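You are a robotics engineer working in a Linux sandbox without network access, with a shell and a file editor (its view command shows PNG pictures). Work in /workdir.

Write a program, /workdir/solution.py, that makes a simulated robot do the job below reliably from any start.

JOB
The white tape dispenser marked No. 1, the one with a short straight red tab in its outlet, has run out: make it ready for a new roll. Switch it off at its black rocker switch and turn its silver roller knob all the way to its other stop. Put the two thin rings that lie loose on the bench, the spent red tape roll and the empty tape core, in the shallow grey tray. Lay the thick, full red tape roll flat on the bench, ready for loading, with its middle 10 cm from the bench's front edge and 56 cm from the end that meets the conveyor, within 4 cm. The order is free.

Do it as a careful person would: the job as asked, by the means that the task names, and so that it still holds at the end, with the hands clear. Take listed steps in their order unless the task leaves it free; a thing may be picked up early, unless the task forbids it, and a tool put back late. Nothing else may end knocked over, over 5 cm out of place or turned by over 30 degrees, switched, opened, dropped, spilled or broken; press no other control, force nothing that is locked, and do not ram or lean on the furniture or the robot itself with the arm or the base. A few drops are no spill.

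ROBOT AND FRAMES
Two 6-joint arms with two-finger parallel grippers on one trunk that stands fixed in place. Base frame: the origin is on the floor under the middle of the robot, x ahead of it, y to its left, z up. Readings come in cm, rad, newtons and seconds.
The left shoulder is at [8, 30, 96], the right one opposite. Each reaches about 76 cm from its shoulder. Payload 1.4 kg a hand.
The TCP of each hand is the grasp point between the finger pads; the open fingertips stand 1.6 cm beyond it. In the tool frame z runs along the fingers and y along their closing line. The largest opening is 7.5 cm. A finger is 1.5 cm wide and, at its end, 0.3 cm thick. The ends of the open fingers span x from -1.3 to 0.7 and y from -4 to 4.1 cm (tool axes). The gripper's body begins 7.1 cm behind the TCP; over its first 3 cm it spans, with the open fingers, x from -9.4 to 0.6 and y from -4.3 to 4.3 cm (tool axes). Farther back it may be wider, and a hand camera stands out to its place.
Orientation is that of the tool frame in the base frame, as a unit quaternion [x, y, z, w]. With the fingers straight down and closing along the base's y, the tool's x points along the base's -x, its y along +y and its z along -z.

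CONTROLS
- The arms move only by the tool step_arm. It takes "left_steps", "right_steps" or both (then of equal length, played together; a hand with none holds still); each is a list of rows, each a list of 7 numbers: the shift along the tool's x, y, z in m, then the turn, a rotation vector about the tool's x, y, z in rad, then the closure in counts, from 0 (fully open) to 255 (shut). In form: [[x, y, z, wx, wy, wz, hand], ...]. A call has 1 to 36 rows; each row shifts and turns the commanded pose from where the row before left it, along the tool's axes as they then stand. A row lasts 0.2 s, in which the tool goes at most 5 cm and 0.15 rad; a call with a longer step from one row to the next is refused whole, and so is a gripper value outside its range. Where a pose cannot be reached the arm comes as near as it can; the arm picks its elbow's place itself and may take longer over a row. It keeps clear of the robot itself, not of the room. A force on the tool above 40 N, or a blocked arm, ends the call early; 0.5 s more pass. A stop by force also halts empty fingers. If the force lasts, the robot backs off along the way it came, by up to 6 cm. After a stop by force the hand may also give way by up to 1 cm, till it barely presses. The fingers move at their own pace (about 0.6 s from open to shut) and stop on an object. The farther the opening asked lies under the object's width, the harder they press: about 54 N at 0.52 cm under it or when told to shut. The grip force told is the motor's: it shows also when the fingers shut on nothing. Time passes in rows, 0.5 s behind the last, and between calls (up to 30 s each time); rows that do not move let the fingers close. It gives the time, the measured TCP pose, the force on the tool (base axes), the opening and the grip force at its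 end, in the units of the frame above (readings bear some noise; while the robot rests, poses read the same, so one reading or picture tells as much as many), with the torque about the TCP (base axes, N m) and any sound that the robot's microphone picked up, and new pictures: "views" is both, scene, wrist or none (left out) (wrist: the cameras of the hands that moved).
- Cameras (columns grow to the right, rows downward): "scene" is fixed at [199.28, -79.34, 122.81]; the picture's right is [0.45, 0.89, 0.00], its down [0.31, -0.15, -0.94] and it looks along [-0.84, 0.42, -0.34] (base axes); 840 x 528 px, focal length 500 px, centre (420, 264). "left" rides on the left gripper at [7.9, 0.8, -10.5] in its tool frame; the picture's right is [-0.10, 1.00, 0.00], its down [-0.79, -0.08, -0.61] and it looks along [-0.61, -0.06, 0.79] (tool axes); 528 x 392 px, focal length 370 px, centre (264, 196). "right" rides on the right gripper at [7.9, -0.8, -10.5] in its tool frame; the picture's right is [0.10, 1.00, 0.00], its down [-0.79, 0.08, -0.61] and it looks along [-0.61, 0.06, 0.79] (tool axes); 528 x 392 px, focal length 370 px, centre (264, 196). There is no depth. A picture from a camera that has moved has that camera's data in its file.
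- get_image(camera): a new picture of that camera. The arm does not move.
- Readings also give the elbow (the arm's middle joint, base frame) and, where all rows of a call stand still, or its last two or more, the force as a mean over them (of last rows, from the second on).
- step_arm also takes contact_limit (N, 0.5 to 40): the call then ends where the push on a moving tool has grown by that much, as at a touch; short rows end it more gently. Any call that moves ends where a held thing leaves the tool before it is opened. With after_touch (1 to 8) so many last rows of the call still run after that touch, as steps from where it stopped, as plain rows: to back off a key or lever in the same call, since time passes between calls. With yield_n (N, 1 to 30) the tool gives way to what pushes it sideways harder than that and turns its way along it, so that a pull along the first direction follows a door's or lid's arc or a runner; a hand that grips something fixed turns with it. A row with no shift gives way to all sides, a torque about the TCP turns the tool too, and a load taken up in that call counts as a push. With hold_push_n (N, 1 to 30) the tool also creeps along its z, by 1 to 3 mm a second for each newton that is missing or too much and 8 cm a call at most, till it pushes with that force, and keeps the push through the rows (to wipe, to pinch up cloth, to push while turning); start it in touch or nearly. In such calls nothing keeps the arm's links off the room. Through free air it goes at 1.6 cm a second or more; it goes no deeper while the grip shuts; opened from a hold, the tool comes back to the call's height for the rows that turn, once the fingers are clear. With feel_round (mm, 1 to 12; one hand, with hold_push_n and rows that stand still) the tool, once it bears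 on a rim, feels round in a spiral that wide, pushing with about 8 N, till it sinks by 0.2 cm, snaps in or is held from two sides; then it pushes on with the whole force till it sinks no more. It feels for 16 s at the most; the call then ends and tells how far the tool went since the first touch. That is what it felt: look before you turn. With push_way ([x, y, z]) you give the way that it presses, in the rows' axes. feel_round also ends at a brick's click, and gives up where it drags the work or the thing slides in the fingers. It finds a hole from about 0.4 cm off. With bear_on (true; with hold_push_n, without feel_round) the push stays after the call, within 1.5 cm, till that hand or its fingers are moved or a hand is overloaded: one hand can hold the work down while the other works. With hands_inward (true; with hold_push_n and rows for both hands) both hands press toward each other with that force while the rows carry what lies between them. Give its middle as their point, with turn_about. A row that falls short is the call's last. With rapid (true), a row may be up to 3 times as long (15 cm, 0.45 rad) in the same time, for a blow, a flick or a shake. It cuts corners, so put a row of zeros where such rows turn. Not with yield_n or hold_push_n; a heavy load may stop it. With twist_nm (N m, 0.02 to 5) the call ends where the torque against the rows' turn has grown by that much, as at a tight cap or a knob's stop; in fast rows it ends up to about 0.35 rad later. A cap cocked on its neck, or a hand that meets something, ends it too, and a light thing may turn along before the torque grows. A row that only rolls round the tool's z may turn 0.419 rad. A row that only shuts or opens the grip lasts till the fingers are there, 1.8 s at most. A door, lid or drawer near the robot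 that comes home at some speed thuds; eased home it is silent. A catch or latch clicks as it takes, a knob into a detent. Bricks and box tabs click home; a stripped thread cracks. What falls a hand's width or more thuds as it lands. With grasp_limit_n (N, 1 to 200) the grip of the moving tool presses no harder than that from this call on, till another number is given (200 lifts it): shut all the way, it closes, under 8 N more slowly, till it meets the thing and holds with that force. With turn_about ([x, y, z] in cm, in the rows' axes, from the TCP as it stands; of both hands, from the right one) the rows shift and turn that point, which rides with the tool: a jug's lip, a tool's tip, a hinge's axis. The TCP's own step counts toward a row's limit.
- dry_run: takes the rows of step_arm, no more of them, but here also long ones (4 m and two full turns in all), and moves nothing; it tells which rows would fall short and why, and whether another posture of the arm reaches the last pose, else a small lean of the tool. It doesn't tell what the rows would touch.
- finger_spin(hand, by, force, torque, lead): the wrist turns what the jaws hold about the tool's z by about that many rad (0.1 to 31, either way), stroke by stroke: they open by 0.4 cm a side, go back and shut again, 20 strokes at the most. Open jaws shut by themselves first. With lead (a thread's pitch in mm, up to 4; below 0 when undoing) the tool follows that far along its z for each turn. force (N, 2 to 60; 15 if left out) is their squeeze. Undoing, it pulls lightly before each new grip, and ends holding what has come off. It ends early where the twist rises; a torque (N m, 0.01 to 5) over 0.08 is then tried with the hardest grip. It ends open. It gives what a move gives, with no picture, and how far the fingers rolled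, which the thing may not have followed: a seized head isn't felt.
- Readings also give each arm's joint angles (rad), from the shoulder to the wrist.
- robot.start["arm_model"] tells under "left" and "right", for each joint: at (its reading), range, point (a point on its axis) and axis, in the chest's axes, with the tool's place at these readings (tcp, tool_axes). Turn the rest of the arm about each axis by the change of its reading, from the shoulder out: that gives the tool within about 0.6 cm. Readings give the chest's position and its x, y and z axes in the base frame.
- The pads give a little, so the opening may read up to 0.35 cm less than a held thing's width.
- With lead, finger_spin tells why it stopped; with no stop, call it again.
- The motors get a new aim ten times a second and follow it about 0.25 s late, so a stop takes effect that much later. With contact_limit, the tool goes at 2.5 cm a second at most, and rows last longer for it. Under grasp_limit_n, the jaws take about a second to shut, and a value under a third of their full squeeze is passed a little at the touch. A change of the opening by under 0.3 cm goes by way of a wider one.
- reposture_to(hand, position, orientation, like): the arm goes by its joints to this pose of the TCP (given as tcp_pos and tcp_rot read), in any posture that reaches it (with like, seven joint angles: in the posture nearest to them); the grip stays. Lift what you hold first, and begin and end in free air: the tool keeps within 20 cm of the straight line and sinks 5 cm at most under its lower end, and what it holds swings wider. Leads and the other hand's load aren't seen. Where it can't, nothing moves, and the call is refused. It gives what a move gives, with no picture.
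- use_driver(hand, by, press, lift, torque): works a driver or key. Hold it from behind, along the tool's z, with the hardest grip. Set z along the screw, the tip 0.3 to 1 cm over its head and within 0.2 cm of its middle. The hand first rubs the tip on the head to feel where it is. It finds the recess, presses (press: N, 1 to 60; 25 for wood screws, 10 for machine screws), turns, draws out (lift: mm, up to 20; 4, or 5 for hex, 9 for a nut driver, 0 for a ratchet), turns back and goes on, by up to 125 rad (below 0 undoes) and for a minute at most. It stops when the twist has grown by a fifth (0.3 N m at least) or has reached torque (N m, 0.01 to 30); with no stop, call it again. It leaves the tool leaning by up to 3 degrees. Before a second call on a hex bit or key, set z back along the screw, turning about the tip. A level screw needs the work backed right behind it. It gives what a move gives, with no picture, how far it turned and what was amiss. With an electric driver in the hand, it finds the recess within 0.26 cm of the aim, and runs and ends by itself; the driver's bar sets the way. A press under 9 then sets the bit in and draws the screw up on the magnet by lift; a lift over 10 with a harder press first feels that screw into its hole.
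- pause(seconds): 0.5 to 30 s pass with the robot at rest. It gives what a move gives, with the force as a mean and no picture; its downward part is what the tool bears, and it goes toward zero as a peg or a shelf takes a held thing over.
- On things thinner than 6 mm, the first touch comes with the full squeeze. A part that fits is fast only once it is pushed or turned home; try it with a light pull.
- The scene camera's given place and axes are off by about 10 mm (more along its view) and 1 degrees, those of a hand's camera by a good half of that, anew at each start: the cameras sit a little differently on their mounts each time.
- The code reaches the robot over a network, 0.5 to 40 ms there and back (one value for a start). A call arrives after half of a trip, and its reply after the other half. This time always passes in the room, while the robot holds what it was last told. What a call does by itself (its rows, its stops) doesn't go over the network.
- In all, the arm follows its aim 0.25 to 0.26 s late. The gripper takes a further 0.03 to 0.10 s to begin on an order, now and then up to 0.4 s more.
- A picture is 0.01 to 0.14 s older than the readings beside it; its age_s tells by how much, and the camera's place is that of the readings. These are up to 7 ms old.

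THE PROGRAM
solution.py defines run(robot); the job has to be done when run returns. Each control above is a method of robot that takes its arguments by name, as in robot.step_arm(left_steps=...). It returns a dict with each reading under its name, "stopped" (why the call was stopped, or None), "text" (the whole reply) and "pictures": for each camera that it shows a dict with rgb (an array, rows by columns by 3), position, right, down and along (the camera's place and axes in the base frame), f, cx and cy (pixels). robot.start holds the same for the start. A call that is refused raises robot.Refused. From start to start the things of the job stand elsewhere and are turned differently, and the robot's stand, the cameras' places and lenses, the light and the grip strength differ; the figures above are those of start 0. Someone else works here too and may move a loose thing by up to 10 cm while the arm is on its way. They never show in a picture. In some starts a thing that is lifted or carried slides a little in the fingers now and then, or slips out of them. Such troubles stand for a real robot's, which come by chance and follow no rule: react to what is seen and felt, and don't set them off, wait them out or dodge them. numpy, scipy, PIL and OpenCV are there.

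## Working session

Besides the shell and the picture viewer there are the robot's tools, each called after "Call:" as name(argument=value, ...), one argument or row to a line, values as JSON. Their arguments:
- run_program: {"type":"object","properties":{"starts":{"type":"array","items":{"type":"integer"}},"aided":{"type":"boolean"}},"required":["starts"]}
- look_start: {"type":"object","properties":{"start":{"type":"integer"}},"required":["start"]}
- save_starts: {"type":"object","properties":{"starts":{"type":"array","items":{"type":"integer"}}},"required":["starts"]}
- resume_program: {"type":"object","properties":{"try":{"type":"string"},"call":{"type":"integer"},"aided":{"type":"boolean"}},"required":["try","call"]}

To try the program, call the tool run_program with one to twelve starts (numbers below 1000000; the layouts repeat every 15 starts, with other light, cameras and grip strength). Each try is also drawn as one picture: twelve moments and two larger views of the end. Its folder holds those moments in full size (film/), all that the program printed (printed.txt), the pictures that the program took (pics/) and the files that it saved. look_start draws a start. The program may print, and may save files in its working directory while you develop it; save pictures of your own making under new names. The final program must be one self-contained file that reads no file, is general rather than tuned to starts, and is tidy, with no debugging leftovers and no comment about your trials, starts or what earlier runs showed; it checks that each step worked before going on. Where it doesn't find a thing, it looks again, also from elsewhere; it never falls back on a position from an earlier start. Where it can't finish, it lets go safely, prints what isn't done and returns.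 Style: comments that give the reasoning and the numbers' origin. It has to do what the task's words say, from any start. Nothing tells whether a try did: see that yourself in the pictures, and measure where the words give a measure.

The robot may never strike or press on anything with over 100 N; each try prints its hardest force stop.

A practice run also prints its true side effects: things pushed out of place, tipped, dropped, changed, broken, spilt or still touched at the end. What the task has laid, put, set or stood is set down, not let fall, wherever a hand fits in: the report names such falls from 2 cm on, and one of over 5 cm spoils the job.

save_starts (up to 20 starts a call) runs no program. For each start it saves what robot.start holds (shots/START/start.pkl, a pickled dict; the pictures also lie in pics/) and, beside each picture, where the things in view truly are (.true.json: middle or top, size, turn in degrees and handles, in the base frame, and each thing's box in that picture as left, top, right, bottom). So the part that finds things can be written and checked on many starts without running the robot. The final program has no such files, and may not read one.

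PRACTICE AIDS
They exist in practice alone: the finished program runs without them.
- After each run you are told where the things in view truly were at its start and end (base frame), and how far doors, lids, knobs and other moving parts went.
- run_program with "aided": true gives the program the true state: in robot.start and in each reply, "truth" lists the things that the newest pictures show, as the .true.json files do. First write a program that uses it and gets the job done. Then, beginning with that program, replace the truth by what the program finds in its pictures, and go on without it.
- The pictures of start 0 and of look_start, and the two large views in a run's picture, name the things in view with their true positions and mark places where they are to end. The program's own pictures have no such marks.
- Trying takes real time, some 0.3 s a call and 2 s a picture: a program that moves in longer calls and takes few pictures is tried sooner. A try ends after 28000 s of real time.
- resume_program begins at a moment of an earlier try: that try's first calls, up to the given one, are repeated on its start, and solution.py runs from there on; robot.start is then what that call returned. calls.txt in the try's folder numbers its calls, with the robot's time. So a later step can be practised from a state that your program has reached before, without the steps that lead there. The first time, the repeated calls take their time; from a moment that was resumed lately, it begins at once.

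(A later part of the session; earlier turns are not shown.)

```bash
cd /workdir/dev; sed -n 306,336p f_job.py; cat a_geom.py c_arm.py
```

```text
    def in_tray(self, ring):
        return np.all(np.abs(self.tray.local(ring.place)[:2]) < TRAY_RIM - BORE / 2)

    def base_of(self, ring):
        return np.array([*ring.place[:2], self.arm.bench + TRAY_FLOOR * self.in_tray(ring)])

    def find_tray_in(self, views):
        """The view that shows the tray best also gives the hand's tilt in all of them."""
        trays = [(tray, view) for view in views for tray in find_tray(view, AREA, self.floor())]
        if not trays:
            return False
        self.tray, best = max(trays, key=lambda pair: pair[0].fit * pair[0].seen)
        self.arm.learn(best, self.tray)
        for view in views:
            view.straighten(self.arm.tilt(view.tcp))
        return True

    def square_up(self, views):
        """The front edge's direction in single views shows how far the hand's heading is off."""
        edges = [edge for edge in map(self.note_front_edge, views) if edge is not None]
        if len(edges) >= 2:
            errors = [np.cross(inward, self.front()[1])[2] for _, inward in edges]
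            self.arm.skew[2] = np.clip(np.median(errors), -0.12, 0.12)
            print("   yaw", np.array(errors), self.front())  #DBG
            for view in views:
                view.straighten(self.arm.tilt(view.tcp))
            self.find_tray_in(views)

    def rings_in(self, view):
        """The thin rings and the full rolls in a view; where both sizes fit, the better counts."""
        view.tray = self.tray
import collections
import contextlib
import itertools

import cv2
import numpy as np
from scipy import ndimage
from scipy.optimize import least_squares
from scipy.spatial.transform import Rotation

UP = np.array([0.0, 0.0, 1.0])
FINGERS_DOWN = np.diag([-1.0, 1.0, -1.0])


def turn(vector):
    return Rotation.from_rotvec(vector).as_matrix()


def turn_of(matrix):
    return Rotation.from_matrix(matrix).as_rotvec()


def about(axis, angle):
    return turn(np.multiply.outer(angle, np.asarray(axis, float)))


def unit(vector):
    return vector / np.linalg.norm(vector, axis=-1, keepdims=True)


def level(angle):
    """The level direction(s) at this angle from the base's x."""
    angle = np.asarray(angle, float)
    return np.stack([np.cos(angle), np.sin(angle), np.zeros_like(angle)], -1)


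def tool_frame(heading, lean, side=0.0, roll=0.0):
    """Fingers down, then leaned away from the robot, swung to the left and rolled (rad)."""
    return (about(UP, heading) @ about([0, -1, 0], lean) @ about([1, 0, 0], side)
            @ FINGERS_DOWN @ about(UP, roll))


class Reach:
    """Closed-form posture of one arm, built from robot.start["arm_model"]."""

    def __init__(self, start, side):
        model = start["arm_model"][side]
        points = np.array(model["point"]) + start["chest position"]
        tcp = np.array(model["tcp"]) + start["chest position"]
        axes = np.array(model["tool_axes"]).T
        self.low, self.high = np.array(model["range"]).T
        self.foot = points[0, :2]
        self.shoulder = np.linalg.norm(points[1, :2] - self.foot), points[1, 2]
        upper, fore = points[3] - points[1], points[4] - points[3]
        self.upper, self.fore = np.linalg.norm(upper), np.linalg.norm(fore)
        self.straight = model["at"][3] - np.arccos(unit(upper) @ unit(fore))
        wrist = points[6] + axes[:, 2] * ((points[5] - points[6]) @ axes[:, 2])
        self.wrist = axes.T @ (wrist - tcp)
        self.link = np.linalg.norm(wrist - points[4])

    def heading(self, point):
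        return np.arctan2(point[..., 1] - self.foot[1], point[..., 0] - self.foot[0])

    def angles(self, p, R):
        """The arguments of tool_frame that the joints take for this pose."""
        heading = self.heading(p + R @ self.wrist)
        out, left = level(heading), level(heading + np.pi / 2)
        along = np.einsum("...i,...ij->...j", out, R)
        across = np.einsum("...i,...ij->...j", left, R)
        return np.stack([heading, np.arctan2(along[..., 2], -R[..., 2, 2]),
                         np.arcsin(np.clip(across[..., 2], -1, 1)),
                         np.arctan2(across[..., 0], across[..., 1])], -1)

    def room(self, p, R):
        """How far a pose lies inside the arm's limits, in cm (0.1 rad of a joint counts as 1)."""
        _, lean, side, roll = np.moveaxis(self.angles(p, R), -1, 0)
        wrist = p + R @ self.wrist
        out = (np.linalg.norm(wrist[..., :2] - self.foot, axis=-1)
               - self.link * np.sin(lean) - self.shoulder[0])
        rise = wrist[..., 2] + self.link * np.cos(lean) - self.shoulder[1]
        span = np.hypot(out, rise)
        bend = np.arccos(np.clip((span ** 2 - self.upper ** 2 - self.fore ** 2)
                                 / (2 * self.upper * self.fore), -1, 1))
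        shoulder = np.pi / 2 - np.arctan2(rise, out) - np.arctan2(
            self.fore * np.sin(bend), self.upper + self.fore * np.cos(bend))
        elbow = bend + self.straight
        pitch = np.pi - lean - shoulder - elbow
        joints = np.minimum.reduce([self.high[4] - np.abs(pitch), 1.3 - np.abs(side),
                                    self.high[6] - np.abs(roll), self.high[3] - elbow,
                                    shoulder - self.low[1]])
        return np.minimum(self.upper + self.fore - span, 10 * joints)


# ----------------------------------------------------------------------------------------------
# Moving.
# ----------------------------------------------------------------------------------------------

class Trouble(Exception):
    """A step did not work out."""


OPEN = 7.5           # cm, the largest opening
LIFT = 7.5           # cm: over the tray's wall, with room for the joints' lag
BENCH_HEIGHT = 78.0  # cm, a standard bench; the things that are fitted on it give the measure


class Arm:
    """One arm with its gripper and camera. Attitudes are true ones: read, plus the tilt seen."""

    def __init__(self, robot, side):
        self.robot, self.side = robot, side
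        self.reach = Reach(robot.start, side)
        self.closure = 0
        self.mount = None
        self.skew = None  # the error of the hand's attitude; it turns round with the shoulder
        self.bench = BENCH_HEIGHT  # each hand reads heights up to 1 cm off, so each has its own
        self.take(robot.start)

    def take(self, reply):
        self.p = np.array(reply[self.side + "_tcp_pos"], float)
        self.read = Rotation.from_quat(reply[self.side + "_tcp_rot"]).as_matrix()
        self.width = reply[self.side + "_width"]
        self.force = np.array(reply[self.side + "_force"], float)  #DBG
        return reply

    def tilt(self, p):
        return about(UP, self.reach.heading(p)) @ (np.zeros(3) if self.skew is None else self.skew)

    def learn(self, view, sighting):
        """Take over the tilt that the fit of a large thing has shown."""
        self.skew = (view.known + [*sighting.tilt, 0]) @ about(UP, self.reach.heading(view.tcp))

    @property
    def R(self):
        return turn(self.tilt(self.p)) @ self.read

    @property
    def tip(self):
        return self.p + self.R @ TIP

    def room(self, p, R):
        return self.reach.room(p, turn(-self.tilt(p)) @ R)

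    def facing(self, p, lean, swing=0.0):
        """The attitude that leans this much away from the shoulder, with level jaws."""
        return tool_frame(self.reach.heading(np.asarray(p, float)) + swing, lean)

    def within_reach(self, p, R):
        """The place drawn toward the shoulder (or, if too near, away) till the arm reaches it."""
        shifts = np.append(np.arange(0, -20, -0.5), np.arange(0, 10, 0.5))
        places = p + np.outer(shifts, level(self.reach.heading(p)))
        return places[np.argmax(np.minimum(self.room(places, R), 0.8))]

    def way_up(self, p, R):
        """Straight up, but drawing in where the reach, which shrinks with height, runs short."""
        draw = np.clip(2.0 - self.room(p + LIFT * UP, R), 0, 3) / LIFT
        return UP - np.expand_dims(draw, -1) * level(self.reach.heading(p))

    def rise(self, height, **options):
        p = self.p + height * self.way_up(self.p, self.R)
        self.go(self.within_reach(p, self.R), **options)

    def poses(self, waypoints, step, spin):
        """Straight lines through the waypoints; the wrist's joints turn evenly on the way."""
        places, frames = [self.p], [self.read]
        for p, R in waypoints:
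            a = self.reach.angles(places[-1], frames[-1])
            b = self.reach.angles(p, turn(-self.tilt(p)) @ R)
            count = max(np.linalg.norm(p - places[-1]) / step, np.abs(b - a).sum() / spin, 1)
            share = np.linspace(0, 1, int(np.ceil(count)) + 1)[1:, None]
            frames += list(tool_frame(*(a + share * (b - a)).T))
            places += list(places[-1] + share * (p - places[-1]))
        return np.array(places), np.array(frames)

    def play(self, rows, **options):
        """Run rows of any number; tell whether they ran to their end."""
        for first in range(0, len(rows), 36):
            steps = [[*map(float, row), self.closure] for row in rows[first:first + 36]]
            reply = self.take(self.robot.step_arm(**{self.side + "_steps": steps}, **options))
            if reply["stopped"]:
                print("   stop:", reply["stopped"][:110], self.tip, self.force)  #DBG
                return False
        return True

    def follow(self, waypoints, step=3.0, **options):
        """The rows are steps from the measured pose, so the joints' sag does not add up."""
        places, frames = self.poses(waypoints, step, spin=0.14)
        rows = [[*(p1 - p0) @ R0 / 100, *turn_of(R0.T @ R1)]
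                for p0, p1, R0, R1 in zip(places, places[1:], frames, frames[1:])]
        if self.reach.room(places, frames).min() < 0: print("   room", self.reach.room(places, frames).min())  #DBG
        return self.play(rows, **options)

    def go(self, p, R=None, within=None, **options):
        """Move through free air. A joint that turns back lags by up to 2 cm at the tool, which
        is made up for till the hand is within the given distance."""
        R = self.R if R is None else R
        for _ in range(3):
            if not self.follow([(p, R)], **options):
                raise Trouble(f"the {self.side} arm was stopped on its way")
            if within is None or np.linalg.norm(self.p - p) < within:
                return

    def feel(self, p, R, step=0.5):
        """Go slowly to where there may be a touch; gives how far the hand stays above it.

        Friction swings the force reading by some 20 N, so the stop is only a safeguard. What
        keeps a touch light is the arm's give, about 1 cm for 9 N.
        """
        self.follow([(p, R)], step, contact_limit=25)
        return self.p[2] - p[2]

    def jaws(self, opening, **options):
        self.closure = int(round(255 * np.clip(1 - opening / OPEN, 0, 1)))
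        self.play([np.zeros(6)], **options)

    def picture(self):
        """A row of standing still lets the arm come to rest before the picture is taken."""
        steps = {self.side + "_steps": [[0.0] * 6 + [self.closure]]}
        return self.take(self.robot.step_arm(**steps, views="wrist"))["pictures"][self.side]

    def view(self, picture, tcp):
        known = None if self.skew is None else self.tilt(tcp)
        return View(picture, self.mount, tcp, self.width, known)

    def look(self):
        return self.view(self.picture(), self.p)
```

```bash
cd /workdir/dev; cat b_see.py
```

```text
# ----------------------------------------------------------------------------------------------
# Seeing. The hand's place is read to a few mm, but its attitude only to some degrees. So each
# thing is fitted by its known shape together with the tilt of the hand about the TCP, which
# gives its place relative to the fingers in a truly level frame.
# ----------------------------------------------------------------------------------------------

# The fingertip that the cameras see as the end of each finger's outline (tool x, z); it lies
# half a finger's thickness outside the pad.
TIP = np.array([0.45, 0.0, 1.5])
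# Outlines of the two open fingers in the right camera (the left one sees them mirrored): the
# tip's mean pixel, then rows below the tip with the left and right border in pixels.
FINGER_ROWS = [0, 2, 6, 12, 20, 30, 60, 100, 150, 260]
FINGER_OUTLINES = [
    ((161, 153), [-2.5, -4.1, -7.5, -12.2, -18.6, -26.8, -59, -108, -175, -330],
     [2.5, 4.1, 5.1, 5.5, 5.8, 5.4, 2.1, -3.6, -11, -25]),
    ((364, 170), [-2.5, -4.1, -5.6, -7.5, -9.8, -10.6, -11.1, -10.6, -9.6, -8],
     [2.5, 4.1, 7.1, 11.6, 17.1, 24.2, 51, 93, 150, 280])]
# The hand cameras on their grippers, from the robot's description (right hand; left mirrored).
CAMERA_PLACE = np.array([7.9, -0.8, -10.5])
CAMERA_AXES = np.array([[0.1, 0.995, 0.0], [-0.788, 0.079, -0.61], [-0.607, 0.061, 0.792]]).T


def finger_polygon(index, tip):
    _, left, right = FINGER_OUTLINES[index]
    outline = np.vstack([np.column_stack([left, FINGER_ROWS]),
                         np.column_stack([right, FINGER_ROWS])[::-1]])
    return outline + tip


def draw(shape, polygons):
    """An antialiased mask of polygons given in pixel-corner coordinates."""
    canvas = np.zeros((4 * shape[0], 4 * shape[1]), np.uint8)
    for polygon in polygons:
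        cv2.fillPoly(canvas, [np.round(4 * np.asarray(polygon) - 0.5).astype(np.int32)], 255)
    return cv2.resize(canvas, shape[::-1], interpolation=cv2.INTER_AREA).astype(np.float32) / 255


def peak_offset(before, top, after):
    return np.clip(0.5 * (before - after) / np.minimum(before - 2 * top + after, -1e-9), -0.5, 0.5)


class Mount:
    """Where a hand's camera truly sits, found from its own open fingertips."""

    def __init__(self, side, pictures):
        self.mirrored = side == "left"
        backdrop = np.mean([self.not_finger(p["rgb"]) for p in pictures], 0)
        backdrop = np.minimum(backdrop / 0.6, 1).astype(np.float32)
        if self.mirrored:
            backdrop = backdrop[:, ::-1].copy()
        self.shape, self.f = backdrop.shape, pictures[0]["f"]
        self.centre = np.array([pictures[0]["cx"], pictures[0]["cy"]])
        self.tips, matches = zip(*(self.find_tip(backdrop, i) for i in (0, 1)))
        self.match = min(matches)

        def misfit(shift):
            return np.concatenate([(self.tip_pixel(i, 7.5, shift) - self.tips[i]) for i in (0, 1)])
        self.offset = least_squares(misfit, np.zeros(3)).x
        self.shift = self.offset * [-1 if self.mirrored else 1, 1, 1]

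    @staticmethod
    def not_finger(rgb):
        """The fingers are dark and colourless; what lies behind them changes between views."""
        image = cv2.GaussianBlur(rgb.astype(np.float32), (0, 0), 0.6)
        grey = image.mean(2)
        colour = np.ptp(image, axis=2) / (grey + 20)
        return np.clip(np.maximum((colour - 0.12) / 0.2, (grey - 115) / 60), 0, 1)

    @staticmethod
    def find_tip(backdrop, index):
        # The mount is off by up to 2 cm, which moves a tip by up to 55 pixels.
        u, v = FINGER_OUTLINES[index][0]
        template = 1 - draw((36, 48), [finger_polygon(index, (24, 12))])
        score = cv2.matchTemplate(backdrop[v - 67:v + 79, u - 79:u + 79], template,
                                  cv2.TM_CCOEFF_NORMED)
        row, col = np.add(np.unravel_index(score[1:-1, 1:-1].argmax(), (109, 109)), 1)
        tip = np.array([u - 55 + col + peak_offset(*score[row, col - 1:col + 2]),
                        v - 55 + row + peak_offset(*score[row - 1:row + 2, col])])
        return tip, score[row, col]

    def tip_pixel(self, index, opening, offset):
        tip = TIP + [0, (2 * index - 1) * (opening / 2 + 0.15), 0]
        seen = (tip - CAMERA_PLACE) @ CAMERA_AXES - offset
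        return self.centre + self.f * seen[:2] / seen[2]

    def clear(self, opening):
        """The pixels that the fingers leave free at this opening."""
        polygons = []
        for index in (0, 1):
            polygon = finger_polygon(index, self.tip_pixel(index, opening, self.offset))
            # The finger's root is nearer to the camera and so travels farther in the picture.
            depth = (polygon[:, 1] - polygon[0, 1]) / 150
            inward = (1 - 2 * index) * (7.5 - opening) * 6 * depth
            polygons += [polygon, polygon + np.outer(inward, [1, 0])]
        hidden = cv2.dilate(draw(self.shape, polygons), np.ones((11, 11))) > 0.1
        hidden[335:] = True  # the gripper's rail
        return ~hidden[:, ::-1] if self.mirrored else ~hidden


class View:
    """One picture of a hand's camera, with the maps that the finders work on.

    known is the error of the hand's attitude as far as it has been seen, or None; the finders
    look for the rest of the tilt.
    """

    def __init__(self, picture, mount, tcp, opening, known=None):
        self.axes = np.array([picture["right"], picture["down"], picture["along"]], float).T
        self.eye = np.array(picture["position"]) + self.axes @ mount.shift
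        self.f, self.centre = picture["f"], np.array([picture["cx"], picture["cy"]])
        self.tcp = np.array(tcp, float)
        self.known, self.doubt = np.zeros(3), 0.07  # the attitude is off by 2 to 6 degrees
        if known is not None:
            self.straighten(known)
        self.tray = None
        self.clear = mount.clear(opening).astype(np.float32)
        self.rgb = picture["rgb"]  #DBG
        image = cv2.GaussianBlur(picture["rgb"].astype(np.float32), (0, 0), 0.7)
        red, green, blue = cv2.split(image)
        grey = (red + green + blue) / 3
        # Ratios, since the exposure changes from view to view.
        self.light = np.log(green + 25)
        self.red = (red - green) / (grey + 25)
        self.red_light = np.log(red + 25)

    def straighten(self, known):
        """About 1.5 degrees change with the posture and so stay in doubt."""
        T = turn(known) @ turn(-self.known)
        self.eye, self.axes = self.tcp + T @ (self.eye - self.tcp), T @ self.axes
        self.known, self.doubt = known, 0.025

    def hide_red(self):
        """Leave out a ring that is in the hand."""
        self.clear[cv2.dilate(self.red, np.ones((15, 15))) > 0.1] = 0
        return self

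    def place(self, tilt):
        """The camera's place and axes if the hand is tilted by this much about the TCP."""
        T = turn([tilt[0], tilt[1], 0])
        return self.tcp + T @ (self.eye - self.tcp), T @ self.axes

    def project(self, points, tilt=(0, 0)):
        eye, axes = self.place(tilt)
        seen = (points - eye) @ axes
        return self.centre + self.f * seen[..., :2] / np.maximum(seen[..., 2:], 0.1)

    @staticmethod
    def sample(image, pixels):
        flat = (pixels.reshape(len(pixels), -1, 2) - 0.5).astype(np.float32)
        values = cv2.remap(image, np.clip(flat, -9, 9999), None, cv2.INTER_LINEAR)
        return values.reshape(pixels.shape[:-1])

    def read(self, image, points, tilt=(0, 0)):
        """The map's values at these places, and whether each is in sight."""
        pixels = self.project(points, tilt)
        free = (self.sample(self.clear, pixels) > 0.99) & ~self.screened(points)
        return self.sample(image, pixels), free

    def screened(self, points):
        """Whether a wall of the tray stands between the camera and these low places."""
        if self.tray is None:
            return np.zeros(points.shape[:-1], bool)
        start, eye = self.tray.local(points), self.tray.local(self.eye)
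        at_rim = start + (eye - start) * (TRAY_HEIGHT - start[..., 2:]) / (eye[2] - start[..., 2:])
        inside, through = (np.all(np.abs(p[..., :2]) < TRAY_RIM - 0.4, -1) for p in (start, at_rim))
        return inside != through


class Sighting:
    """A thing's place and turn, the tilt of the hand that saw it, and how well its edges fit."""

    def __init__(self, state, fit=0.0, seen=0.0):
        self.state = np.array(state, float)
        self.place, self.yaw, self.tilt = self.state[:3], self.state[3], self.state[4:]
        self.fit, self.seen = fit, seen

    def at(self, local):
        return self.place + np.asarray(local, float) @ about(UP, self.yaw).T

    def local(self, points):
        return (points - self.place) @ about(UP, self.yaw)

    def anew(self):
        """The guess to begin with in another picture."""
        return Sighting([*self.state[:4], 0, 0])

    def distance(self, place):
        return np.linalg.norm((self.place - place)[:2])


def line(start, end, side, channel, count):
    """Edge points: place, direction, the way to the side where the map is higher, and map."""
    start, end = np.array(start, float), np.array(end, float)
    points = start + np.linspace(0, 1, count)[:, None] * (end - start)
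    return np.hstack([points, np.tile([*unit(end - start), *side, channel], (count, 1))])


def arc(radius, height, angles, outward, channel):
    out = level(angles)
    return np.hstack([radius * out + height * UP, level(angles + np.pi / 2), outward * out,
                      np.full((len(out), 1), channel)])


def fit_edges(view, maps, model, guess, height, reaches=(10, 7, 5, 3, 3), spread=20.0):
    """Move a model till its edges lie on those of the picture.

    maps are (image, least step) pairs; model(eye) lists the edges seen from eye; height is the
    thing's expected z and how far that may be off; spread tells the same of the guessed place.
    """
    now = guess
    for reach in reaches:
        edges = model(now.local(view.place(now.tilt)[0]))
        points = edges[:, :3]
        pixels, ahead, aside = (view.project(now.at(points + 0.01 * way), now.tilt)
                                for way in (0, edges[:, 3:6], edges[:, 6:9]))
        normal = unit(ahead - pixels + 1e-9)[:, ::-1] * [1, -1]
        normal *= np.sign(np.sum(normal * (aside - pixels), 1))[:, None]
        steps = np.arange(-reach - 2, reach + 3)
        probes = pixels[:, None] + normal[:, None] * steps[:, None]
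        profile = np.zeros(probes.shape[:2])
        for channel, (image, least) in enumerate(maps):
            profile += (edges[:, 9:] == channel) * view.sample(image, probes) / least
        free = view.sample(view.clear, probes) > 0.99
        slope = (profile[:, 2:] - profile[:, :-2]) * free[:, 2:] * free[:, :-2]
        crest = (slope[:, 1:-1] >= slope[:, :-2]) & (slope[:, 1:-1] >= slope[:, 2:])
        strength = np.sqrt(np.maximum(slope[:, 1:-1], 0)) * crest
        best = np.argmax(strength * np.exp(-0.7 * (steps[2:-2] / reach) ** 2), 1)
        rows = np.arange(len(best))
        offset = steps[best + 2] + peak_offset(*(slope[rows, best + k] for k in (0, 1, 2)))
        in_sight = free[:, reach:reach + 5].all(1) & ~view.screened(now.at(points))
        found = in_sight & (strength[rows, best] > 1)
        if found.sum() < 12:
            return Sighting(now.state)
        targets, normal = (pixels + normal * offset[:, None])[found], normal[found]

        def gaps(state):
            trial = Sighting(state)
            return np.sum((view.project(trial.at(points[found]), trial.tilt) - targets) * normal, 1)

        def misfit(state):
            # Errors along one edge go together, so its points count for less than their number.
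            gap = gaps(state) / (0.2 * reach)
            return np.concatenate([0.6 * np.sign(gap) * np.sqrt(np.log1p(gap ** 2)),
                                   state[4:] / view.doubt, [(state[2] - height[0]) / height[1]],
                                   (state - guess.state)[:2] / spread,
                                   (state - now.state)[[0, 1, 3]] / [8, 8, 0.5]])
        state = least_squares(misfit, now.state, x_scale=[1, 1, 1, 0.05, 0.05, 0.05],
                              max_nfev=15).x
        now = Sighting(state, np.sum(np.abs(gaps(state)) < 1.6) / in_sight.sum(), in_sight.mean())
    return now


CELL = 0.5  # cm a pixel of the plan views


def plan_grid(x_range, y_range):
    return np.stack(np.meshgrid(np.arange(*x_range, CELL), np.arange(*y_range, CELL), [0.0],
                                indexing="ij"), -1)[:, :, 0]


def sweep(view, image, heights, grid, templates, apart, most):
    """The best places for a template in the picture laid out as a plan.

    templates are (yaw, zones); a zone is (mask, weight) and scores the mean of the map on its
    part in sight. With two heights the map has to be high at both, as on an upright body.
    """
    top = np.full(grid.shape[:2], -9.0)
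    how = np.zeros(grid.shape[:2] + (3,))
    tilts = (-view.doubt, 0, view.doubt) if view.doubt > 0.03 else (0,)
    for tilt in itertools.product(tilts, repeat=2):
        layers, free = zip(*(view.read(image, grid + z * UP, tilt) for z in heights))
        free = np.all(free, 0).astype(np.float32)
        plan = np.min(layers, 0) * free
        for yaw, zones in templates:
            score = 0
            for mask, weight in zones:
                kernel = (mask / mask.sum()).astype(np.float32)
                share, total = (cv2.filter2D(m, -1, kernel, borderType=cv2.BORDER_CONSTANT)
                                for m in (free, plan))
                # What is out of sight counts as a little evidence for nothing in particular.
                score = score + weight * (total + 0.4 * 0.25 * (1 - share)) / (0.25 + 0.75 * share)
            better = score > top
            top[better], how[better] = score[better], (yaw, *tilt)
    guesses = []
    for _ in range(most):
        at = np.unravel_index(top.argmax(), top.shape)
        if top[at] < 0.3:
            break
        guesses.append(Sighting([*grid[at][:2], heights[0], *how[at]], top[at]))
        top[np.linalg.norm(grid - grid[at], axis=-1) < apart] = -9
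    return guesses


def template_axes(radius, yaw=0.0):
    x, y, _ = np.moveaxis(plan_grid((-radius, radius + CELL), (-radius, radius + CELL))
                          @ about(UP, yaw), -1, 0)
    return x, y


def ramp(image, low, high):
    return np.clip((image - low) / (high - low), 0, 1)


# Rings (cm). All are wound on the usual 3 inch core and are as high as the tape is wide.
BORE, RING_HEIGHT = 3.8, 2.0
THIN, THICK = 4.22, 6.25  # outer radius of the two thin rings and of the full roll


def ring_edges(outer):
    def model(eye):
        angles = np.linspace(0, 2 * np.pi, 60, endpoint=False)
        facing = level(angles) @ eye
        outside, inside = angles[facing > outer + 1.5], angles[facing < BORE - 1.5]
        # The foot of the inner wall shows only where the ray to it passes through the hole.
        foot = BORE * level(inside)
        through = np.linalg.norm((foot + (eye - foot) * RING_HEIGHT / eye[2])[:, :2], axis=1)
        return np.vstack([arc(outer, RING_HEIGHT, angles[facing < outer], -1, 2),
                          arc(BORE, RING_HEIGHT, angles[facing > BORE], 1, 2),
                          arc(outer, 0, outside, -1, 0),
                          arc(BORE, 0, inside[through < BORE - 0.5], 1, 0),
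                          arc(outer, RING_HEIGHT, outside, -1, 1),
                          arc(BORE, RING_HEIGHT, inside, 1, 1)])
    return model


def fit_ring(view, outer, guess, height, **options):
    """A ring's walls are redder than bench and tray. Its top is lighter than its walls, and
    redder or (where it burns out to white) lighter than what lies behind it."""
    red = np.minimum(view.red, 0.2)
    maps = [(red, 0.03), (view.light, 0.08), (red + 0.5 * view.red_light, 0.03)]
    return fit_edges(view, maps, ring_edges(outer), guess, height, **options)


def find_rings(view, outer, grid, height):
    radius = np.hypot(*template_axes(9))
    zones = [((radius > BORE - 0.1) & (radius < outer + 0.1), 1.0), (radius < 2.0, -0.6),
             (np.abs(radius - outer - 2.2) < 0.3, -0.6)]
    reddish = cv2.dilate(ramp(view.red, 0.04, 0.14), np.ones((5, 5)))
    rings = []
    for guess in sweep(view, reddish, [height[0] + RING_HEIGHT / 2], grid, [(0, zones)], 3, 5):
        guess.state[2] = height[0]
        ring = fit_ring(view, outer, guess, height, reaches=(14, 10, 7, 5, 3, 3))
        # The model of the one size fits up to 0.7 of the edges of a ring of the other.
        if ring.fit > 0.75 and ring.seen > 0.35:
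            rings.append(ring)
    return distinct(rings, 5)


def distinct(sightings, apart):
    kept = []
    for one in sorted(sightings, key=lambda s: -s.fit * (1 + s.seen)):
        if all(one.distance(other.place) > apart for other in kept):
            kept.append(one)
    return kept


# The dispenser (cm), measured on pictures of it: the origin is on its top under the rocker's
# middle, x runs to its back and y to its left.
PANEL = (-1.3, 11.5, 1.7)        # the dark key panel: front, back, half width
HOUSING = (-2.4, 19.25, -2.7, 11.0)  # front, back, right, left
SLOT = (2.5, 3.3, 8.45)          # the reel's slot: front, right, left
HOUSING_HEIGHT = 15.4


def dispenser_edges(_eye):
    front, back, half = PANEL
    return np.vstack([
        line((front, -half + 0.3, 0), (front, half - 0.3, 0), (-1, 0, 0), 0, 16),
        line((back, -half + 0.3, 0), (back, half - 0.3, 0), (1, 0, 0), 0, 10),
        line((front + 0.3, -half, 0), (back - 0.3, -half, 0), (0, -1, 0), 0, 30),
        line((front + 0.3, half, 0), (back - 0.3, half, 0), (0, 1, 0), 0, 30),
        line((SLOT[0] + 1, SLOT[1], 0), (17, SLOT[1], 0), (0, -1, 0), 0, 16),
        line((SLOT[0] + 1, SLOT[2], 0), (17, SLOT[2], 0), (0, 1, 0), 0, 16),
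        line((SLOT[0], SLOT[1] + 0.5, 0), (SLOT[0], SLOT[2] - 0.5, 0), (-1, 0, 0), 0, 12),
        line((HOUSING[1], -1.5, 0), (HOUSING[1], 2, 0), (-1, 0, 0), 0, 8),
        line((0, HOUSING[3], 0), (17, HOUSING[3], 0), (0, -1, 0), 0, 10)])


def fit_dispenser(view, guess, height, **options):
    # Only steps up to white count, so that the keys and the lit display make no edges.
    white = np.percentile(view.light, 97)
    maps = [(ramp(view.light, white - 0.75, white), 0.1)]
    return fit_edges(view, maps, dispenser_edges, guess, height, **options)


def find_dispensers(view, grid, height):
    """A dispenser's top is white, with the dark panel and the dark slot in it."""
    templates = []
    for yaw in np.radians(np.arange(-42, 43, 6)):
        x, y = template_axes(22, yaw)
        panel = (x > PANEL[0]) & (x < PANEL[1]) & (np.abs(y) < PANEL[2])
        slot = (x > SLOT[0]) & (x < HOUSING[1]) & (y > SLOT[1]) & (y < SLOT[2])
        top = (x > HOUSING[0]) & (x < HOUSING[1]) & (y > HOUSING[2]) & (y < HOUSING[3])
        templates.append((yaw, [(top & ~panel & ~slot, 1.0), (panel, -0.6), (slot, -0.4)]))
    white = np.percentile(view.light, 97)
    bright = ramp(view.light, white - 0.55, white - 0.2) * ramp(view.red, -0.2, -0.08)
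    found = [fit_dispenser(view, guess, height)
             for guess in sweep(view, bright, [height[0]], grid, templates, 4, 4)]
    return distinct([d for d in found if d.fit > 0.78 and d.seen > 0.45], 8)


# The tray (cm): half length and half width at the rim and at the foot, and its height.
TRAY_RIM, TRAY_FOOT, TRAY_HEIGHT = np.array([13.5, 10.0]), np.array([12.7, 9.2]), 5.0


def tray_edges(eye):
    edges = []
    for axis, sign in ((0, -1), (0, 1), (1, -1), (1, 1)):
        out, along = sign * np.eye(3)[axis], np.eye(3)[1 - axis]

        def edge(half, z, channel):
            middle, run = out * half[axis] + z * UP, along * (half[1 - axis] - 2.5)
            return line(middle - run, middle + run, -out, channel, 22)
        wall = out * TRAY_HEIGHT - UP * (TRAY_RIM - TRAY_FOOT)[axis]
        if (eye - out * TRAY_FOOT[axis]) @ unit(wall) > 1.5:
            edges += [edge(TRAY_FOOT, 0, 0), edge(TRAY_RIM, TRAY_HEIGHT, 1)]
        else:
            edges.append(edge(TRAY_RIM, TRAY_HEIGHT, 0))
    return np.vstack(edges)


def fit_tray(view, guess, height, **options):
    """The tray is less green than the bench, and its rim is lighter than its outer wall."""
    maps = [(np.minimum(view.red, 0), 0.04), (view.light, 0.08)]
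    return fit_edges(view, maps, tray_edges, guess, height, **options)


def find_tray(view, grid, height, seen=0.4):
    templates = []
    for yaw in np.radians(np.arange(-90, 90, 10)):
        x, y = template_axes(20, yaw)
        beyond = np.maximum(np.abs(x) - TRAY_RIM[0], np.abs(y) - TRAY_RIM[1])
        templates.append((yaw, [(beyond < -3, 0.4), ((beyond < -0.5) & (beyond > -3), 0.6),
                                ((beyond > 0.5) & (beyond < 2.5), -1.0)]))
    grey = ramp(view.red, -0.2, -0.12) * ramp(-view.red, -0.12, -0.04)
    found = [fit_tray(view, guess, height, reaches=(20, 14, 10, 7, 5, 3, 3)) for guess in
             sweep(view, grey, [height[0], height[0] + TRAY_HEIGHT], grid, templates, 4, 4)]
    return distinct([t for t in found if t.fit > 0.55 and t.seen > seen], 99)


def tray_shows_at(view, tray):
    """From just over the tray only a stretch of its rim shows: green outside it, none inside."""
    x, y = template_axes(16)
    beyond = np.maximum(np.abs(x) - TRAY_RIM[0], np.abs(y) - TRAY_RIM[1])

    def green_cells(margin):
        red, free = view.read(view.red, tray.at(np.dstack([x, y, 0 * x + TRAY_HEIGHT + margin / 2])))
        return np.sum(free & (red < -0.16) & (beyond < margin))
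    print("   tray cells", green_cells(-1.3), green_cells(1.3))  #DBG
    return green_cells(-1.3) < 5 and green_cells(1.3) > 25
```

```bash
cd /workdir/dev; cat b2_see.py d_plan.py spy.py hh.py res.py view.py ed.py mk.sh seed.py x2.py
```

```text
# The controls in the dispenser's axes (cm): the middle of the rocker's face and of the knob's top.
ROCKER, KNOB = np.array([0.0, 0.0, 0.65]), np.array([0.41, 5.8, 2.1])
KNOB_STOP = np.radians(70)  # the pointer at either stop, from straight back


def patch(view, dispenser, middle, half_length, half_width, cell):
    """A level patch of the picture as seen from above, or None if some of it is hidden."""
    x, y = (np.arange(-half, half + cell / 2, cell) for half in (half_length, half_width))
    local = np.stack(np.meshgrid(x, y, [0.0], indexing="ij"), -1)[:, :, 0] + middle
    values, free = view.read(view.light, dispenser.at(local), dispenser.tilt)
    return values if free.mean() > 0.95 else None


def rocker_is_off(view, dispenser):
    """True, False, or None if it can't be told.

    The rocker's face tilts 7 degrees either way. From the front, its "I" and "O" marks (1.03 cm
    apart) look farther apart while the far "O" end is up, and closer once that end is down.
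    """
    values = patch(view, dispenser, ROCKER, 1.3, 0.45, 0.025)
    if values is None:
        return None
    above = values.max(1) - np.median(values)
    labels, count = ndimage.label(above > max(0.5 * above.max(), 0.15))
    marks = [rows.mean() * 0.025 for rows in (np.flatnonzero(labels == i + 1) for i in range(count))
             if len(rows) > 12]
    if len(marks) != 2:
        return None
    eye = dispenser.local(view.place(dispenser.tilt)[0]) - ROCKER
    tilt = ((marks[1] - marks[0]) / 1.03 - 1) * eye[2] / -eye[0]
    print("   rocker", marks[1] - marks[0], np.degrees(tilt))  #DBG
    return None if not 0.04 < abs(tilt) < 0.25 else bool(tilt < 0)


def knob_pointer(view, dispenser):
    """The angle of the dark line on the knob, counter-clockwise from straight back, or None."""
    values = patch(view, dispenser, KNOB, 1.2, 1.2, 0.05)
    if values is None:
        return None
    x, y = np.mgrid[-17:18, -17:18] * 0.05
    best = 0.08, None
    for angle in np.radians(np.arange(-180, 180, 3)):
        along, across = x * np.cos(angle) + y * np.sin(angle), y * np.cos(angle) - x * np.sin(angle)
        span = (along > 0.1) & (along < 0.7)
        zones = (span & (np.abs(across) < 0.06), span & (np.abs(across - 0.22) < 0.06),
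                 span & (np.abs(across + 0.22) < 0.06), (np.hypot(along + 0.35, across) < 0.25))
        dark, *around = (cv2.matchTemplate(values, (zone / zone.sum()).astype(np.float32),
                                           cv2.TM_CCORR) for zone in zones)
        best = max(best, ((np.min(around, 0) - dark).max(), angle), key=lambda pair: pair[0])
    return best[1]


def hanging_tape(view, dispenser):
    """How much red hangs below the end of the outlet's tab (0 to 1), or None if out of sight.

    A short straight tab ends 8.3 cm before the rocker, 7.5 cm below the top; a long strip bends
    down there.
    """
    local = np.stack(np.meshgrid([-8.5], np.linspace(3.8, 7.8, 17), np.linspace(-10, -15, 11)), -1)
    values, free = view.read(view.red, dispenser.at(local[:, 0]), dispenser.tilt)
    if free.mean() < 0.4:
        return None
    return min(2 * np.mean(values[free] > 0.3), 1.0)


def best_line(evidence, middle, angles, offsets, span):
    """The level line along which most evidence lies: its score, a point on it, and its normal."""
    best = 0.0, None, None
    for angle in angles:
        normal = level(angle)
        points = (middle + offsets[:, None, None] * normal
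                  + span[:, None] * level(angle + np.pi / 2))
        values, free = evidence(points, normal)
        weights = values * free
        scores = weights.sum(1) / np.maximum(free.sum(1), len(span) / 2)
        k = scores.argmax()
        if scores[k] > best[0]:
            best = scores[k], weights[k] @ points[k] / weights[k].sum(), normal
    return best


def find_front_edge(view, tilt, z):
    """The bench's green top is lighter than its green front face. Gives (point, inward)."""
    green = ramp(-view.red, 0.1, 0.2)

    def evidence(points, inward):
        (top, free), (face, _), (a, _), (b, also_free) = (
            view.read(image, points + way * inward, tilt) for image in (view.light, green)
            for way in (0.6, -0.6))
        return ramp(top - face, 0.03, 0.3) * a * b, free & also_free
    score, point, inward = best_line(evidence, np.array([*view.tcp[:2], z]),
                                     np.radians(np.arange(-36, 37, 1.0)),
                                     np.arange(-8, 35, 0.25), np.arange(-24.0, 25))
    print("   front", round(score, 2), point, inward)  #DBG
    return (point, inward) if score > 0.2 else None


def find_bench_end(view, front):
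    """Where the green top meets the conveyor's white rail, just behind the front edge."""
    point, inward = front
    green = ramp(-view.red, 0.1, 0.2)
    rail = (1 - green) * ramp(-view.red, -0.2, -0.1) * ramp(
        view.light - np.median(view.light[green > 0.5]), 0.0, 0.2)

    def evidence(points, left):
        values, free = zip(*(view.read(image, points + way * left) for image, way in
                             ((green, 0.3), (rail, -0.3), (rail, -1.5), (rail, -3))))
        return np.prod(values, 0), free[0] & free[2]
    angle = np.arctan2(inward[1], inward[0]) + np.pi / 2
    score, end, _ = best_line(evidence, point + 8 * inward, angle + np.radians(np.arange(-6, 7, 2)),
                              np.arange(-15, 15, 0.2), np.arange(-7, 7.5, 0.5))
    print("   end", round(score, 2), end)  #DBG
    return end if score > 0.45 else None


# ----------------------------------------------------------------------------------------------
# Planning. The rings are wider than the jaws open, so they are pinched by their wall, one finger
# in the bore. The things lie near the end of the arms' reach and close to each other, so the
# place on the wall and the hand's attitude are searched for.
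# ----------------------------------------------------------------------------------------------

# The hand as balls (tool x, y, z, radius), from the robot's description and its pictures. A
# finger's y counts from its pad. The body's balls are rail, camera, bracket, motor and wrist.
FINGER_BALLS = np.array([(0.3, 0.15, 1.4, 0.2), (-0.3, 0.3, 0, 0.6), (-1.3, 0.6, -1.8, 0.9),
                         (-1.5, 1.2, -3.8, 1.2), (-4, 1.2, -3.8, 1.2), (-1, 1.8, -6, 1.4),
                         (-7, 1.8, -6, 1.4)])
BODY_BALLS = np.array([(-8.4, 3.3, -8.3, 1.3), (-8.4, -3.3, -8.3, 1.3), (-0.4, 3.3, -8.3, 1.3),
                       (-0.4, -3.3, -8.3, 1.3), (8.6, 0, -11.4, 2.6), (4, 0, -12.5, 1),
                       (-4.4, 0, -12, 3.2), (-4.4, 0, -17, 3.5), (-4.4, 0, -23, 5)])


def hand_balls(opening):
    finger = FINGER_BALLS + [0, opening / 2, 0, 0]
    return np.vstack([finger, finger * [1, -1, 1, 1], BODY_BALLS])


def box(thing, low, high):
    """The distance to a box that is given in a thing's own axes."""
    middle, half = np.add(low, high) / 2, np.subtract(high, low) / 2

    def distance(points):
        beyond = np.abs(thing.local(points) - middle) - half
        return np.linalg.norm(np.maximum(beyond, 0), axis=-1) + np.minimum(beyond.max(-1), 0)
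    return distance


def disc(place, radius):
    def distance(points):
        out = np.linalg.norm((points - place)[..., :2], axis=-1) - radius
        up = points[..., 2] - place[2] - RING_HEIGHT
        return np.hypot(np.maximum(out, 0), np.maximum(up, 0)) + np.minimum(np.maximum(out, up), 0)
    return distance


def dispenser_solids(dispenser):
    """The housing, the knob, and the sticky tape that stands 8.5 cm out of the outlet."""
    _, back, right, left = HOUSING
    return [box(dispenser, (-3.7, right, -HOUSING_HEIGHT), (back, left, 0)),
            box(dispenser, (-0.9, 4.5, 0), (1.7, 7.1, 2.4)),
            box(dispenser, (-9.5, 4.3, -HOUSING_HEIGHT), (-3.7, 7.3, -6.5))]


def tray_solids(tray):
    (x, y), (a, b) = TRAY_RIM, TRAY_FOOT - 0.2
    return [box(tray, (*low, 0), (*high, TRAY_HEIGHT)) for low, high in
            (((a, -y), (x, y)), ((-x, -y), (-a, y)), ((-x, b), (x, y)), ((-x, -y), (x, -b)))]


def clearance(p, R, balls, solids, floor):
    """The least gap between the balls and the solids, for each pose; the tips may touch down."""
    points = p[..., None, :] + np.einsum("...ij,kj->...ki", R, balls[:, :3])
    gaps = np.where(balls[:, 2] < -3, points[..., 2] - floor, np.inf)
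    for solid in solids:
        gaps = np.minimum(gaps, solid(points))
    return (gaps - balls[:, 3]).min(-1)


class Pinch:
    """A hand's attitude at a ring's wall.

    azimuth is the place on the wall. flip tells which finger is in the bore, and pitch turns the
    hand about its closing line; these two must be the same at picking and placing for the ring
    to come down flat. slant points the fingers toward the ring's middle, which gains reach but
    tips the held ring up by as much. All may be arrays.
    """

    def __init__(self, flip, pitch, azimuth, slant):
        self.flip, self.pitch, self.azimuth, self.slant = flip, pitch, azimuth, slant
        self.out = level(azimuth)
        closing = self.out * np.expand_dims(flip, -1)
        upright = np.stack([np.cross(closing, -UP), closing, 0 * closing - UP], -1)
        self.R = (turn(np.cross(UP, self.out) * np.expand_dims(slant, -1)) @ upright
                  @ about([0, -1, 0], pitch))

    def __getitem__(self, which):
        return Pinch(self.flip[which], self.pitch[which], self.azimuth[which], self.slant[which])

    def tcp(self, place, outer, opening):
        """The TCP with the ring's wall between the tips and the lower one on the floor."""
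        rise = 0.1 + opening / 2 * np.sin(self.slant)
        return place + self.out * (BORE + outer) / 2 + np.multiply.outer(rise, UP) - self.R @ TIP

    def load(self, outer):
        """The held ring as balls in the tool's axes."""
        flat = Pinch(self.flip, self.pitch, 0.0, 0.0)
        points = (outer - 1) * level(np.linspace(0, 2 * np.pi, 20, endpoint=False)) + UP
        return np.column_stack([(points - flat.tcp(0, outer, 0)) @ flat.R, np.full(20, 1.2)])


def pinches(flips, pitches, slants):
    grid = np.meshgrid(flips, pitches, np.radians(np.arange(0, 360, 10)), slants, indexing="ij")
    return Pinch(*(axis.ravel() for axis in grid))


# The fingers slant 30 degrees in the hand, so at that pitch they stand upright.
PITCHES = np.radians([0, 10, 20, 30, 40])
SLANTS = np.radians(np.arange(0, 50, 7))


def pose_costs(arm, p, R, balls, solids, floor):
    """The cost of coming down to these poses: gaps and spare reach under 2.5 cm count."""
    costs = np.full(len(p), np.inf)
    up = arm.way_up(p, R)
    room = np.minimum(arm.room(p, R), arm.room(p + LIFT * up, R) + 0.5)
    ok = room > 0.7
    p, R, up = p[ok], R[ok], up[ok]
    gap = np.min([clearance(p + rise * up, R, balls, solids, floor)
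                  for rise in (0, 2.5, 5, LIFT)], 0)
    roll = arm.reach.angles(p, R)[:, 3]  # counts a little, as it takes time to unwind
    costs[ok] = np.where(gap > 0.6, np.maximum(2.5 - gap, 0) ** 2
                         + 0.4 * np.maximum(2.5 - room[ok], 0) ** 2 + 0.1 * roll ** 2, np.inf)
    return costs


def pinch_costs(arm, ways, place, outer, spare, solids):
    """Upright fingers at the ring's near side cost least; spare is the jaws' play on its wall."""
    opening = outer - BORE + spare
    p = ways.tcp(place, outer, opening)
    return (pose_costs(arm, p, ways.R, hand_balls(opening), solids, place[2])
            + (ways.slant / 0.25) ** 2 + (ways.pitch - 0.5) ** 2
            + np.maximum(ways.out @ level(arm.reach.heading(place)), 0))


def route(arm, p, R, balls, solids, floor, backs):
    """The shortest of some ways up and over that keeps 2.5 cm off, the joints' lag and a bit."""
    top = max(arm.p[2], p[2])
    routes = [[(p, R)]]
    for rise, back in itertools.product((0, 2, 4, 8, 14, 20), backs):
        over = [(np.array([*q[:2], top + rise]) - back * level(arm.reach.heading(q)), Q)
                for q, Q in ((arm.p, arm.R), (p, R))]
        routes.append([(arm.within_reach(q, Q), Q) for q, Q in over] + [(p, R)])

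    def cost(waypoints):
        places, frames = arm.poses(waypoints, 1.5, 0.1)
        gaps = clearance(places, turn(arm.tilt(places)) @ frames, balls, solids, floor)
        run = np.append(0, np.cumsum(np.linalg.norm(np.diff(places, axis=0), axis=1)))
        # Where an end lies nearer than that, the way has only to lead away from it.
        wanted = np.minimum(np.minimum(gaps[0] + 0.2 * run, gaps[-1] + 0.2 * (run[-1] - run)), 2.5)
        return (run[-1] + 30 * np.max(wanted - gaps)
                + 10 * max(-arm.reach.room(places, frames).min(), 0))
    return min(routes, key=cost)


import pickle, time, zlib
LOG=[]; TRUTH={}; TAG=['']
np.set_printoptions(precision=2,suppress=True,linewidth=170,legacy='1.25')
class Spy:
    def __init__(self,robot):
        self._r=robot; self.Refused=robot.Refused; self.start=robot.start; self._keep('start',{},robot.start)
    def _keep(self,name,kw,r):
        d={k:v for k,v in r.items() if k not in ('arm_model','text','truth')}; d['call']=name; d['kw']=kw; d['tag']=f'{len(LOG)}{TAG[0]}'
        d['pictures']={c:{**p,'rgb':cv2.imencode('.jpg',p['rgb'],[1,97,cv2.IMWRITE_JPEG_SAMPLING_FACTOR,cv2.IMWRITE_JPEG_SAMPLING_FACTOR_444])[1]} for c,p in (r.get('pictures') or {}).items()}
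        for t in r.get('truth',[]) or []: TRUTH[t['name']]=t
        if r.get('truth'): d['truth']=[t for t in r['truth'] if t['name'] in ('spent tape roll','empty tape core','tape roll','waste tray','bench dispenser corner','first tape dispenser')]
        LOG.append(d)
    def __getattr__(self,name):
        def f(**kw):
            r=getattr(self._r,name)(**kw); self._keep(name,kw,r); return r
        return f
def state(): return [TRUTH.get('first dispenser '+n,{}).get('now') for n in ('power switch','roller knob')] if TRUTH else ''
def rings(): return f'#{len(LOG)-1} '+' '.join(f"{n[:4]}{TRUTH[n]['centre']}{TRUTH[n]['tilt']}" for n in ('spent tape roll','empty tape core','tape roll','waste tray') if n in TRUTH)
def show(P): return f'[f{P.flip} p{np.degrees(P.pitch):.0f} a{np.degrees(P.azimuth):.0f} s{np.degrees(P.slant):.0f}]'
def dump(): pickle.dump(LOG,open('log.pkl','wb'))
import builtins
DBG=open('dbg.txt','w')
def print(*a):
    builtins.print(*a,file=DBG,flush=True)
    if str(a[0]).startswith(('Not done','calls')): builtins.print(*a)
_run=run
def run(robot):
    t=time.time()
    try: _run(Spy(robot))
    finally: dump(); print('calls',len(LOG),'time',[d['time_s'] for d in LOG if 'time_s' in d][-1],'real',round(time.time()-t),'cpu',round(time.process_time()))
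from h import *
from view import load
import collections
exec(open('/workdir/dev/c_arm.py').read()+open('/workdir/dev/d_plan.py').read()+open('/workdir/dev/f_job.py').read())
def rings(): return ''
def show(P): return f'[f{P.flip} p{np.degrees(P.pitch):.0f} a{np.degrees(P.azimuth):.0f} s{np.degrees(P.slant):.0f}]'
np.set_printoptions(legacy='1.25')
def robot(s):
    class Rb:
        start=pickle.load(open(f'/workdir/shots/{s%15}/start.pkl','rb')); Refused=KeyError
    return Rb
def replay(run):
    """job with the left arm calibrated from the run's first three views; list of (d, view, truth)"""
    import io,contextlib
    L=load(run); s=int(run.split('start')[1]); J=Job(robot(s)); A=J.arm=J.left
    T={}; out=[]
    ds=[]
    for d in L:
        for t in d.get('truth',[]): T[t['name']]=t
        if 'left' in d['pictures'] and d['call']!='start': ds.append((d,dict(T)))
    A.mount=Mount('left',[d['pictures']['left'] for d,_ in ds[:3]])
    def V(d): A.take(d); return A.view(d['pictures']['left'],A.p)
    b=T['bench dispenser corner']['top']; J.front_points=[np.array([b[0]-54,y,78.]) for y in (-23,-52,-54)]; J.inward=level(0.)
    vs=[V(d) for d,_ in ds[:3]]
    with contextlib.redirect_stdout(io.StringIO()): J.find_tray_in(vs); J.square_up(vs)
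    return J,V,ds
def tr(T,n,z=78): return Sighting([*T[n]['centre'][:2],z,np.radians(T[n]['yaw']+90) if n=='waste tray' else 0,0,0])
import sys,glob,re,os
for d in sorted(glob.glob(f'/workdir/runs/{sys.argv[1]}*')):
    t=open(d+'/dbg.txt').read().splitlines(); print('#',os.path.basename(d),t[-1])
    for l in t:
        if re.search(sys.argv[2] if len(sys.argv)>2 else 'TROUBLE|Not done|stop|room|again',l): print('  ',l.strip()[:int(sys.argv[3]) if len(sys.argv)>3 else 190])
import re,pickle,sys,cv2,numpy as np
def load(run):
    import glob
    L=pickle.load(open(glob.glob(f'/workdir/runs/{run}*/**/log.pkl',recursive=True)[0],'rb'))
    for d in L:
        for p in d.get('pictures',{}).values():
            if p['rgb'].ndim<3: p['rgb']=cv2.imdecode(p['rgb'],1)
    return L
def sheet(ims,n=3,out='/tmp/a.png',s=1.0):
    ims=[cv2.resize(i,None,fx=s,fy=s,interpolation=cv2.INTER_CUBIC if s>1 else cv2.INTER_AREA) for i in ims]
    h=max(i.shape[0] for i in ims); w=max(i.shape[1] for i in ims)
    ims=[np.pad(i,((0,h-i.shape[0]),(0,w-i.shape[1]),(0,0))) for i in ims]
    while len(ims)%n: ims.append(np.zeros_like(ims[0]))
    cv2.imwrite(out,np.vstack([np.hstack(ims[i:i+n]) for i in range(0,len(ims),n)]))
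if __name__=='__main__':
    L=load(sys.argv[1]); tags=sys.argv[2].split(',')
    ims=[]
    for d in L:
        if any(re.fullmatch(t,d['tag']) or re.fullmatch(r'\d+'+t,d['tag']) for t in tags):
            for c,p in d.get('pictures',{}).items():
                if c=='scene' and len(sys.argv)<6: continue
                im=p['rgb'][:,:,::-1].copy(); cv2.putText(im,d['tag']+' '+c[0],(5,15),0,.5,(0,255,255),1); ims.append(im)
    sheet(ims,int(sys.argv[3]) if len(sys.argv)>3 else 3,s=float(sys.argv[4]) if len(sys.argv)>4 else 1)
class F:
    def __init__(s,n): s.n=n; s.s=open(n).read()
    def rep(s,a,b):
        assert s.s.count(a)==1,(s.s.count(a),a)
        s.s=s.s.replace(a,b); return s
    def between(s,a,b,new):
        i=s.s.index(a); j=s.s.index(b,i) if b else len(s.s); s.s=s.s[:i]+new+s.s[j:]; return s
    def save(s): open(s.n,'w').write(s.s)
#!/bin/bash
cd /workdir/dev; cat a_geom.py b_see.py b2_see.py c_arm.py d_plan.py f_job.py "$@" spy.py > ../solution.py; python -m pyflakes ../solution.py 2>/dev/null | head


def seeded(robot):
    """dev: the right arm's findings from the truth"""
    job = Job(robot)
    b = TRUTH['bench dispenser corner']['top']
    job.dispensers = [Sighting([b[0]-51.8, b[1]-19.1, 93.4, np.radians(8), 0, 0]), Sighting([b[0]-50, b[1]-33.1, 93.4, np.radians(8), 0, 0])]
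    job.front_points = [np.array([b[0]-54, y, 78.0]) for y in (-23, -52, -54)]
    job.inward = level(0.0); job.end_point = np.array([b[0]-54, b[1]-53, 78.0])
    return job


def run(robot):
    job = seeded(robot)
    job.work(job.left, [(job.clear_rings, 7, "the thin rings are not both in the tray"),
                        (job.lay_roll, 7, "the full roll is not laid ready")])
```

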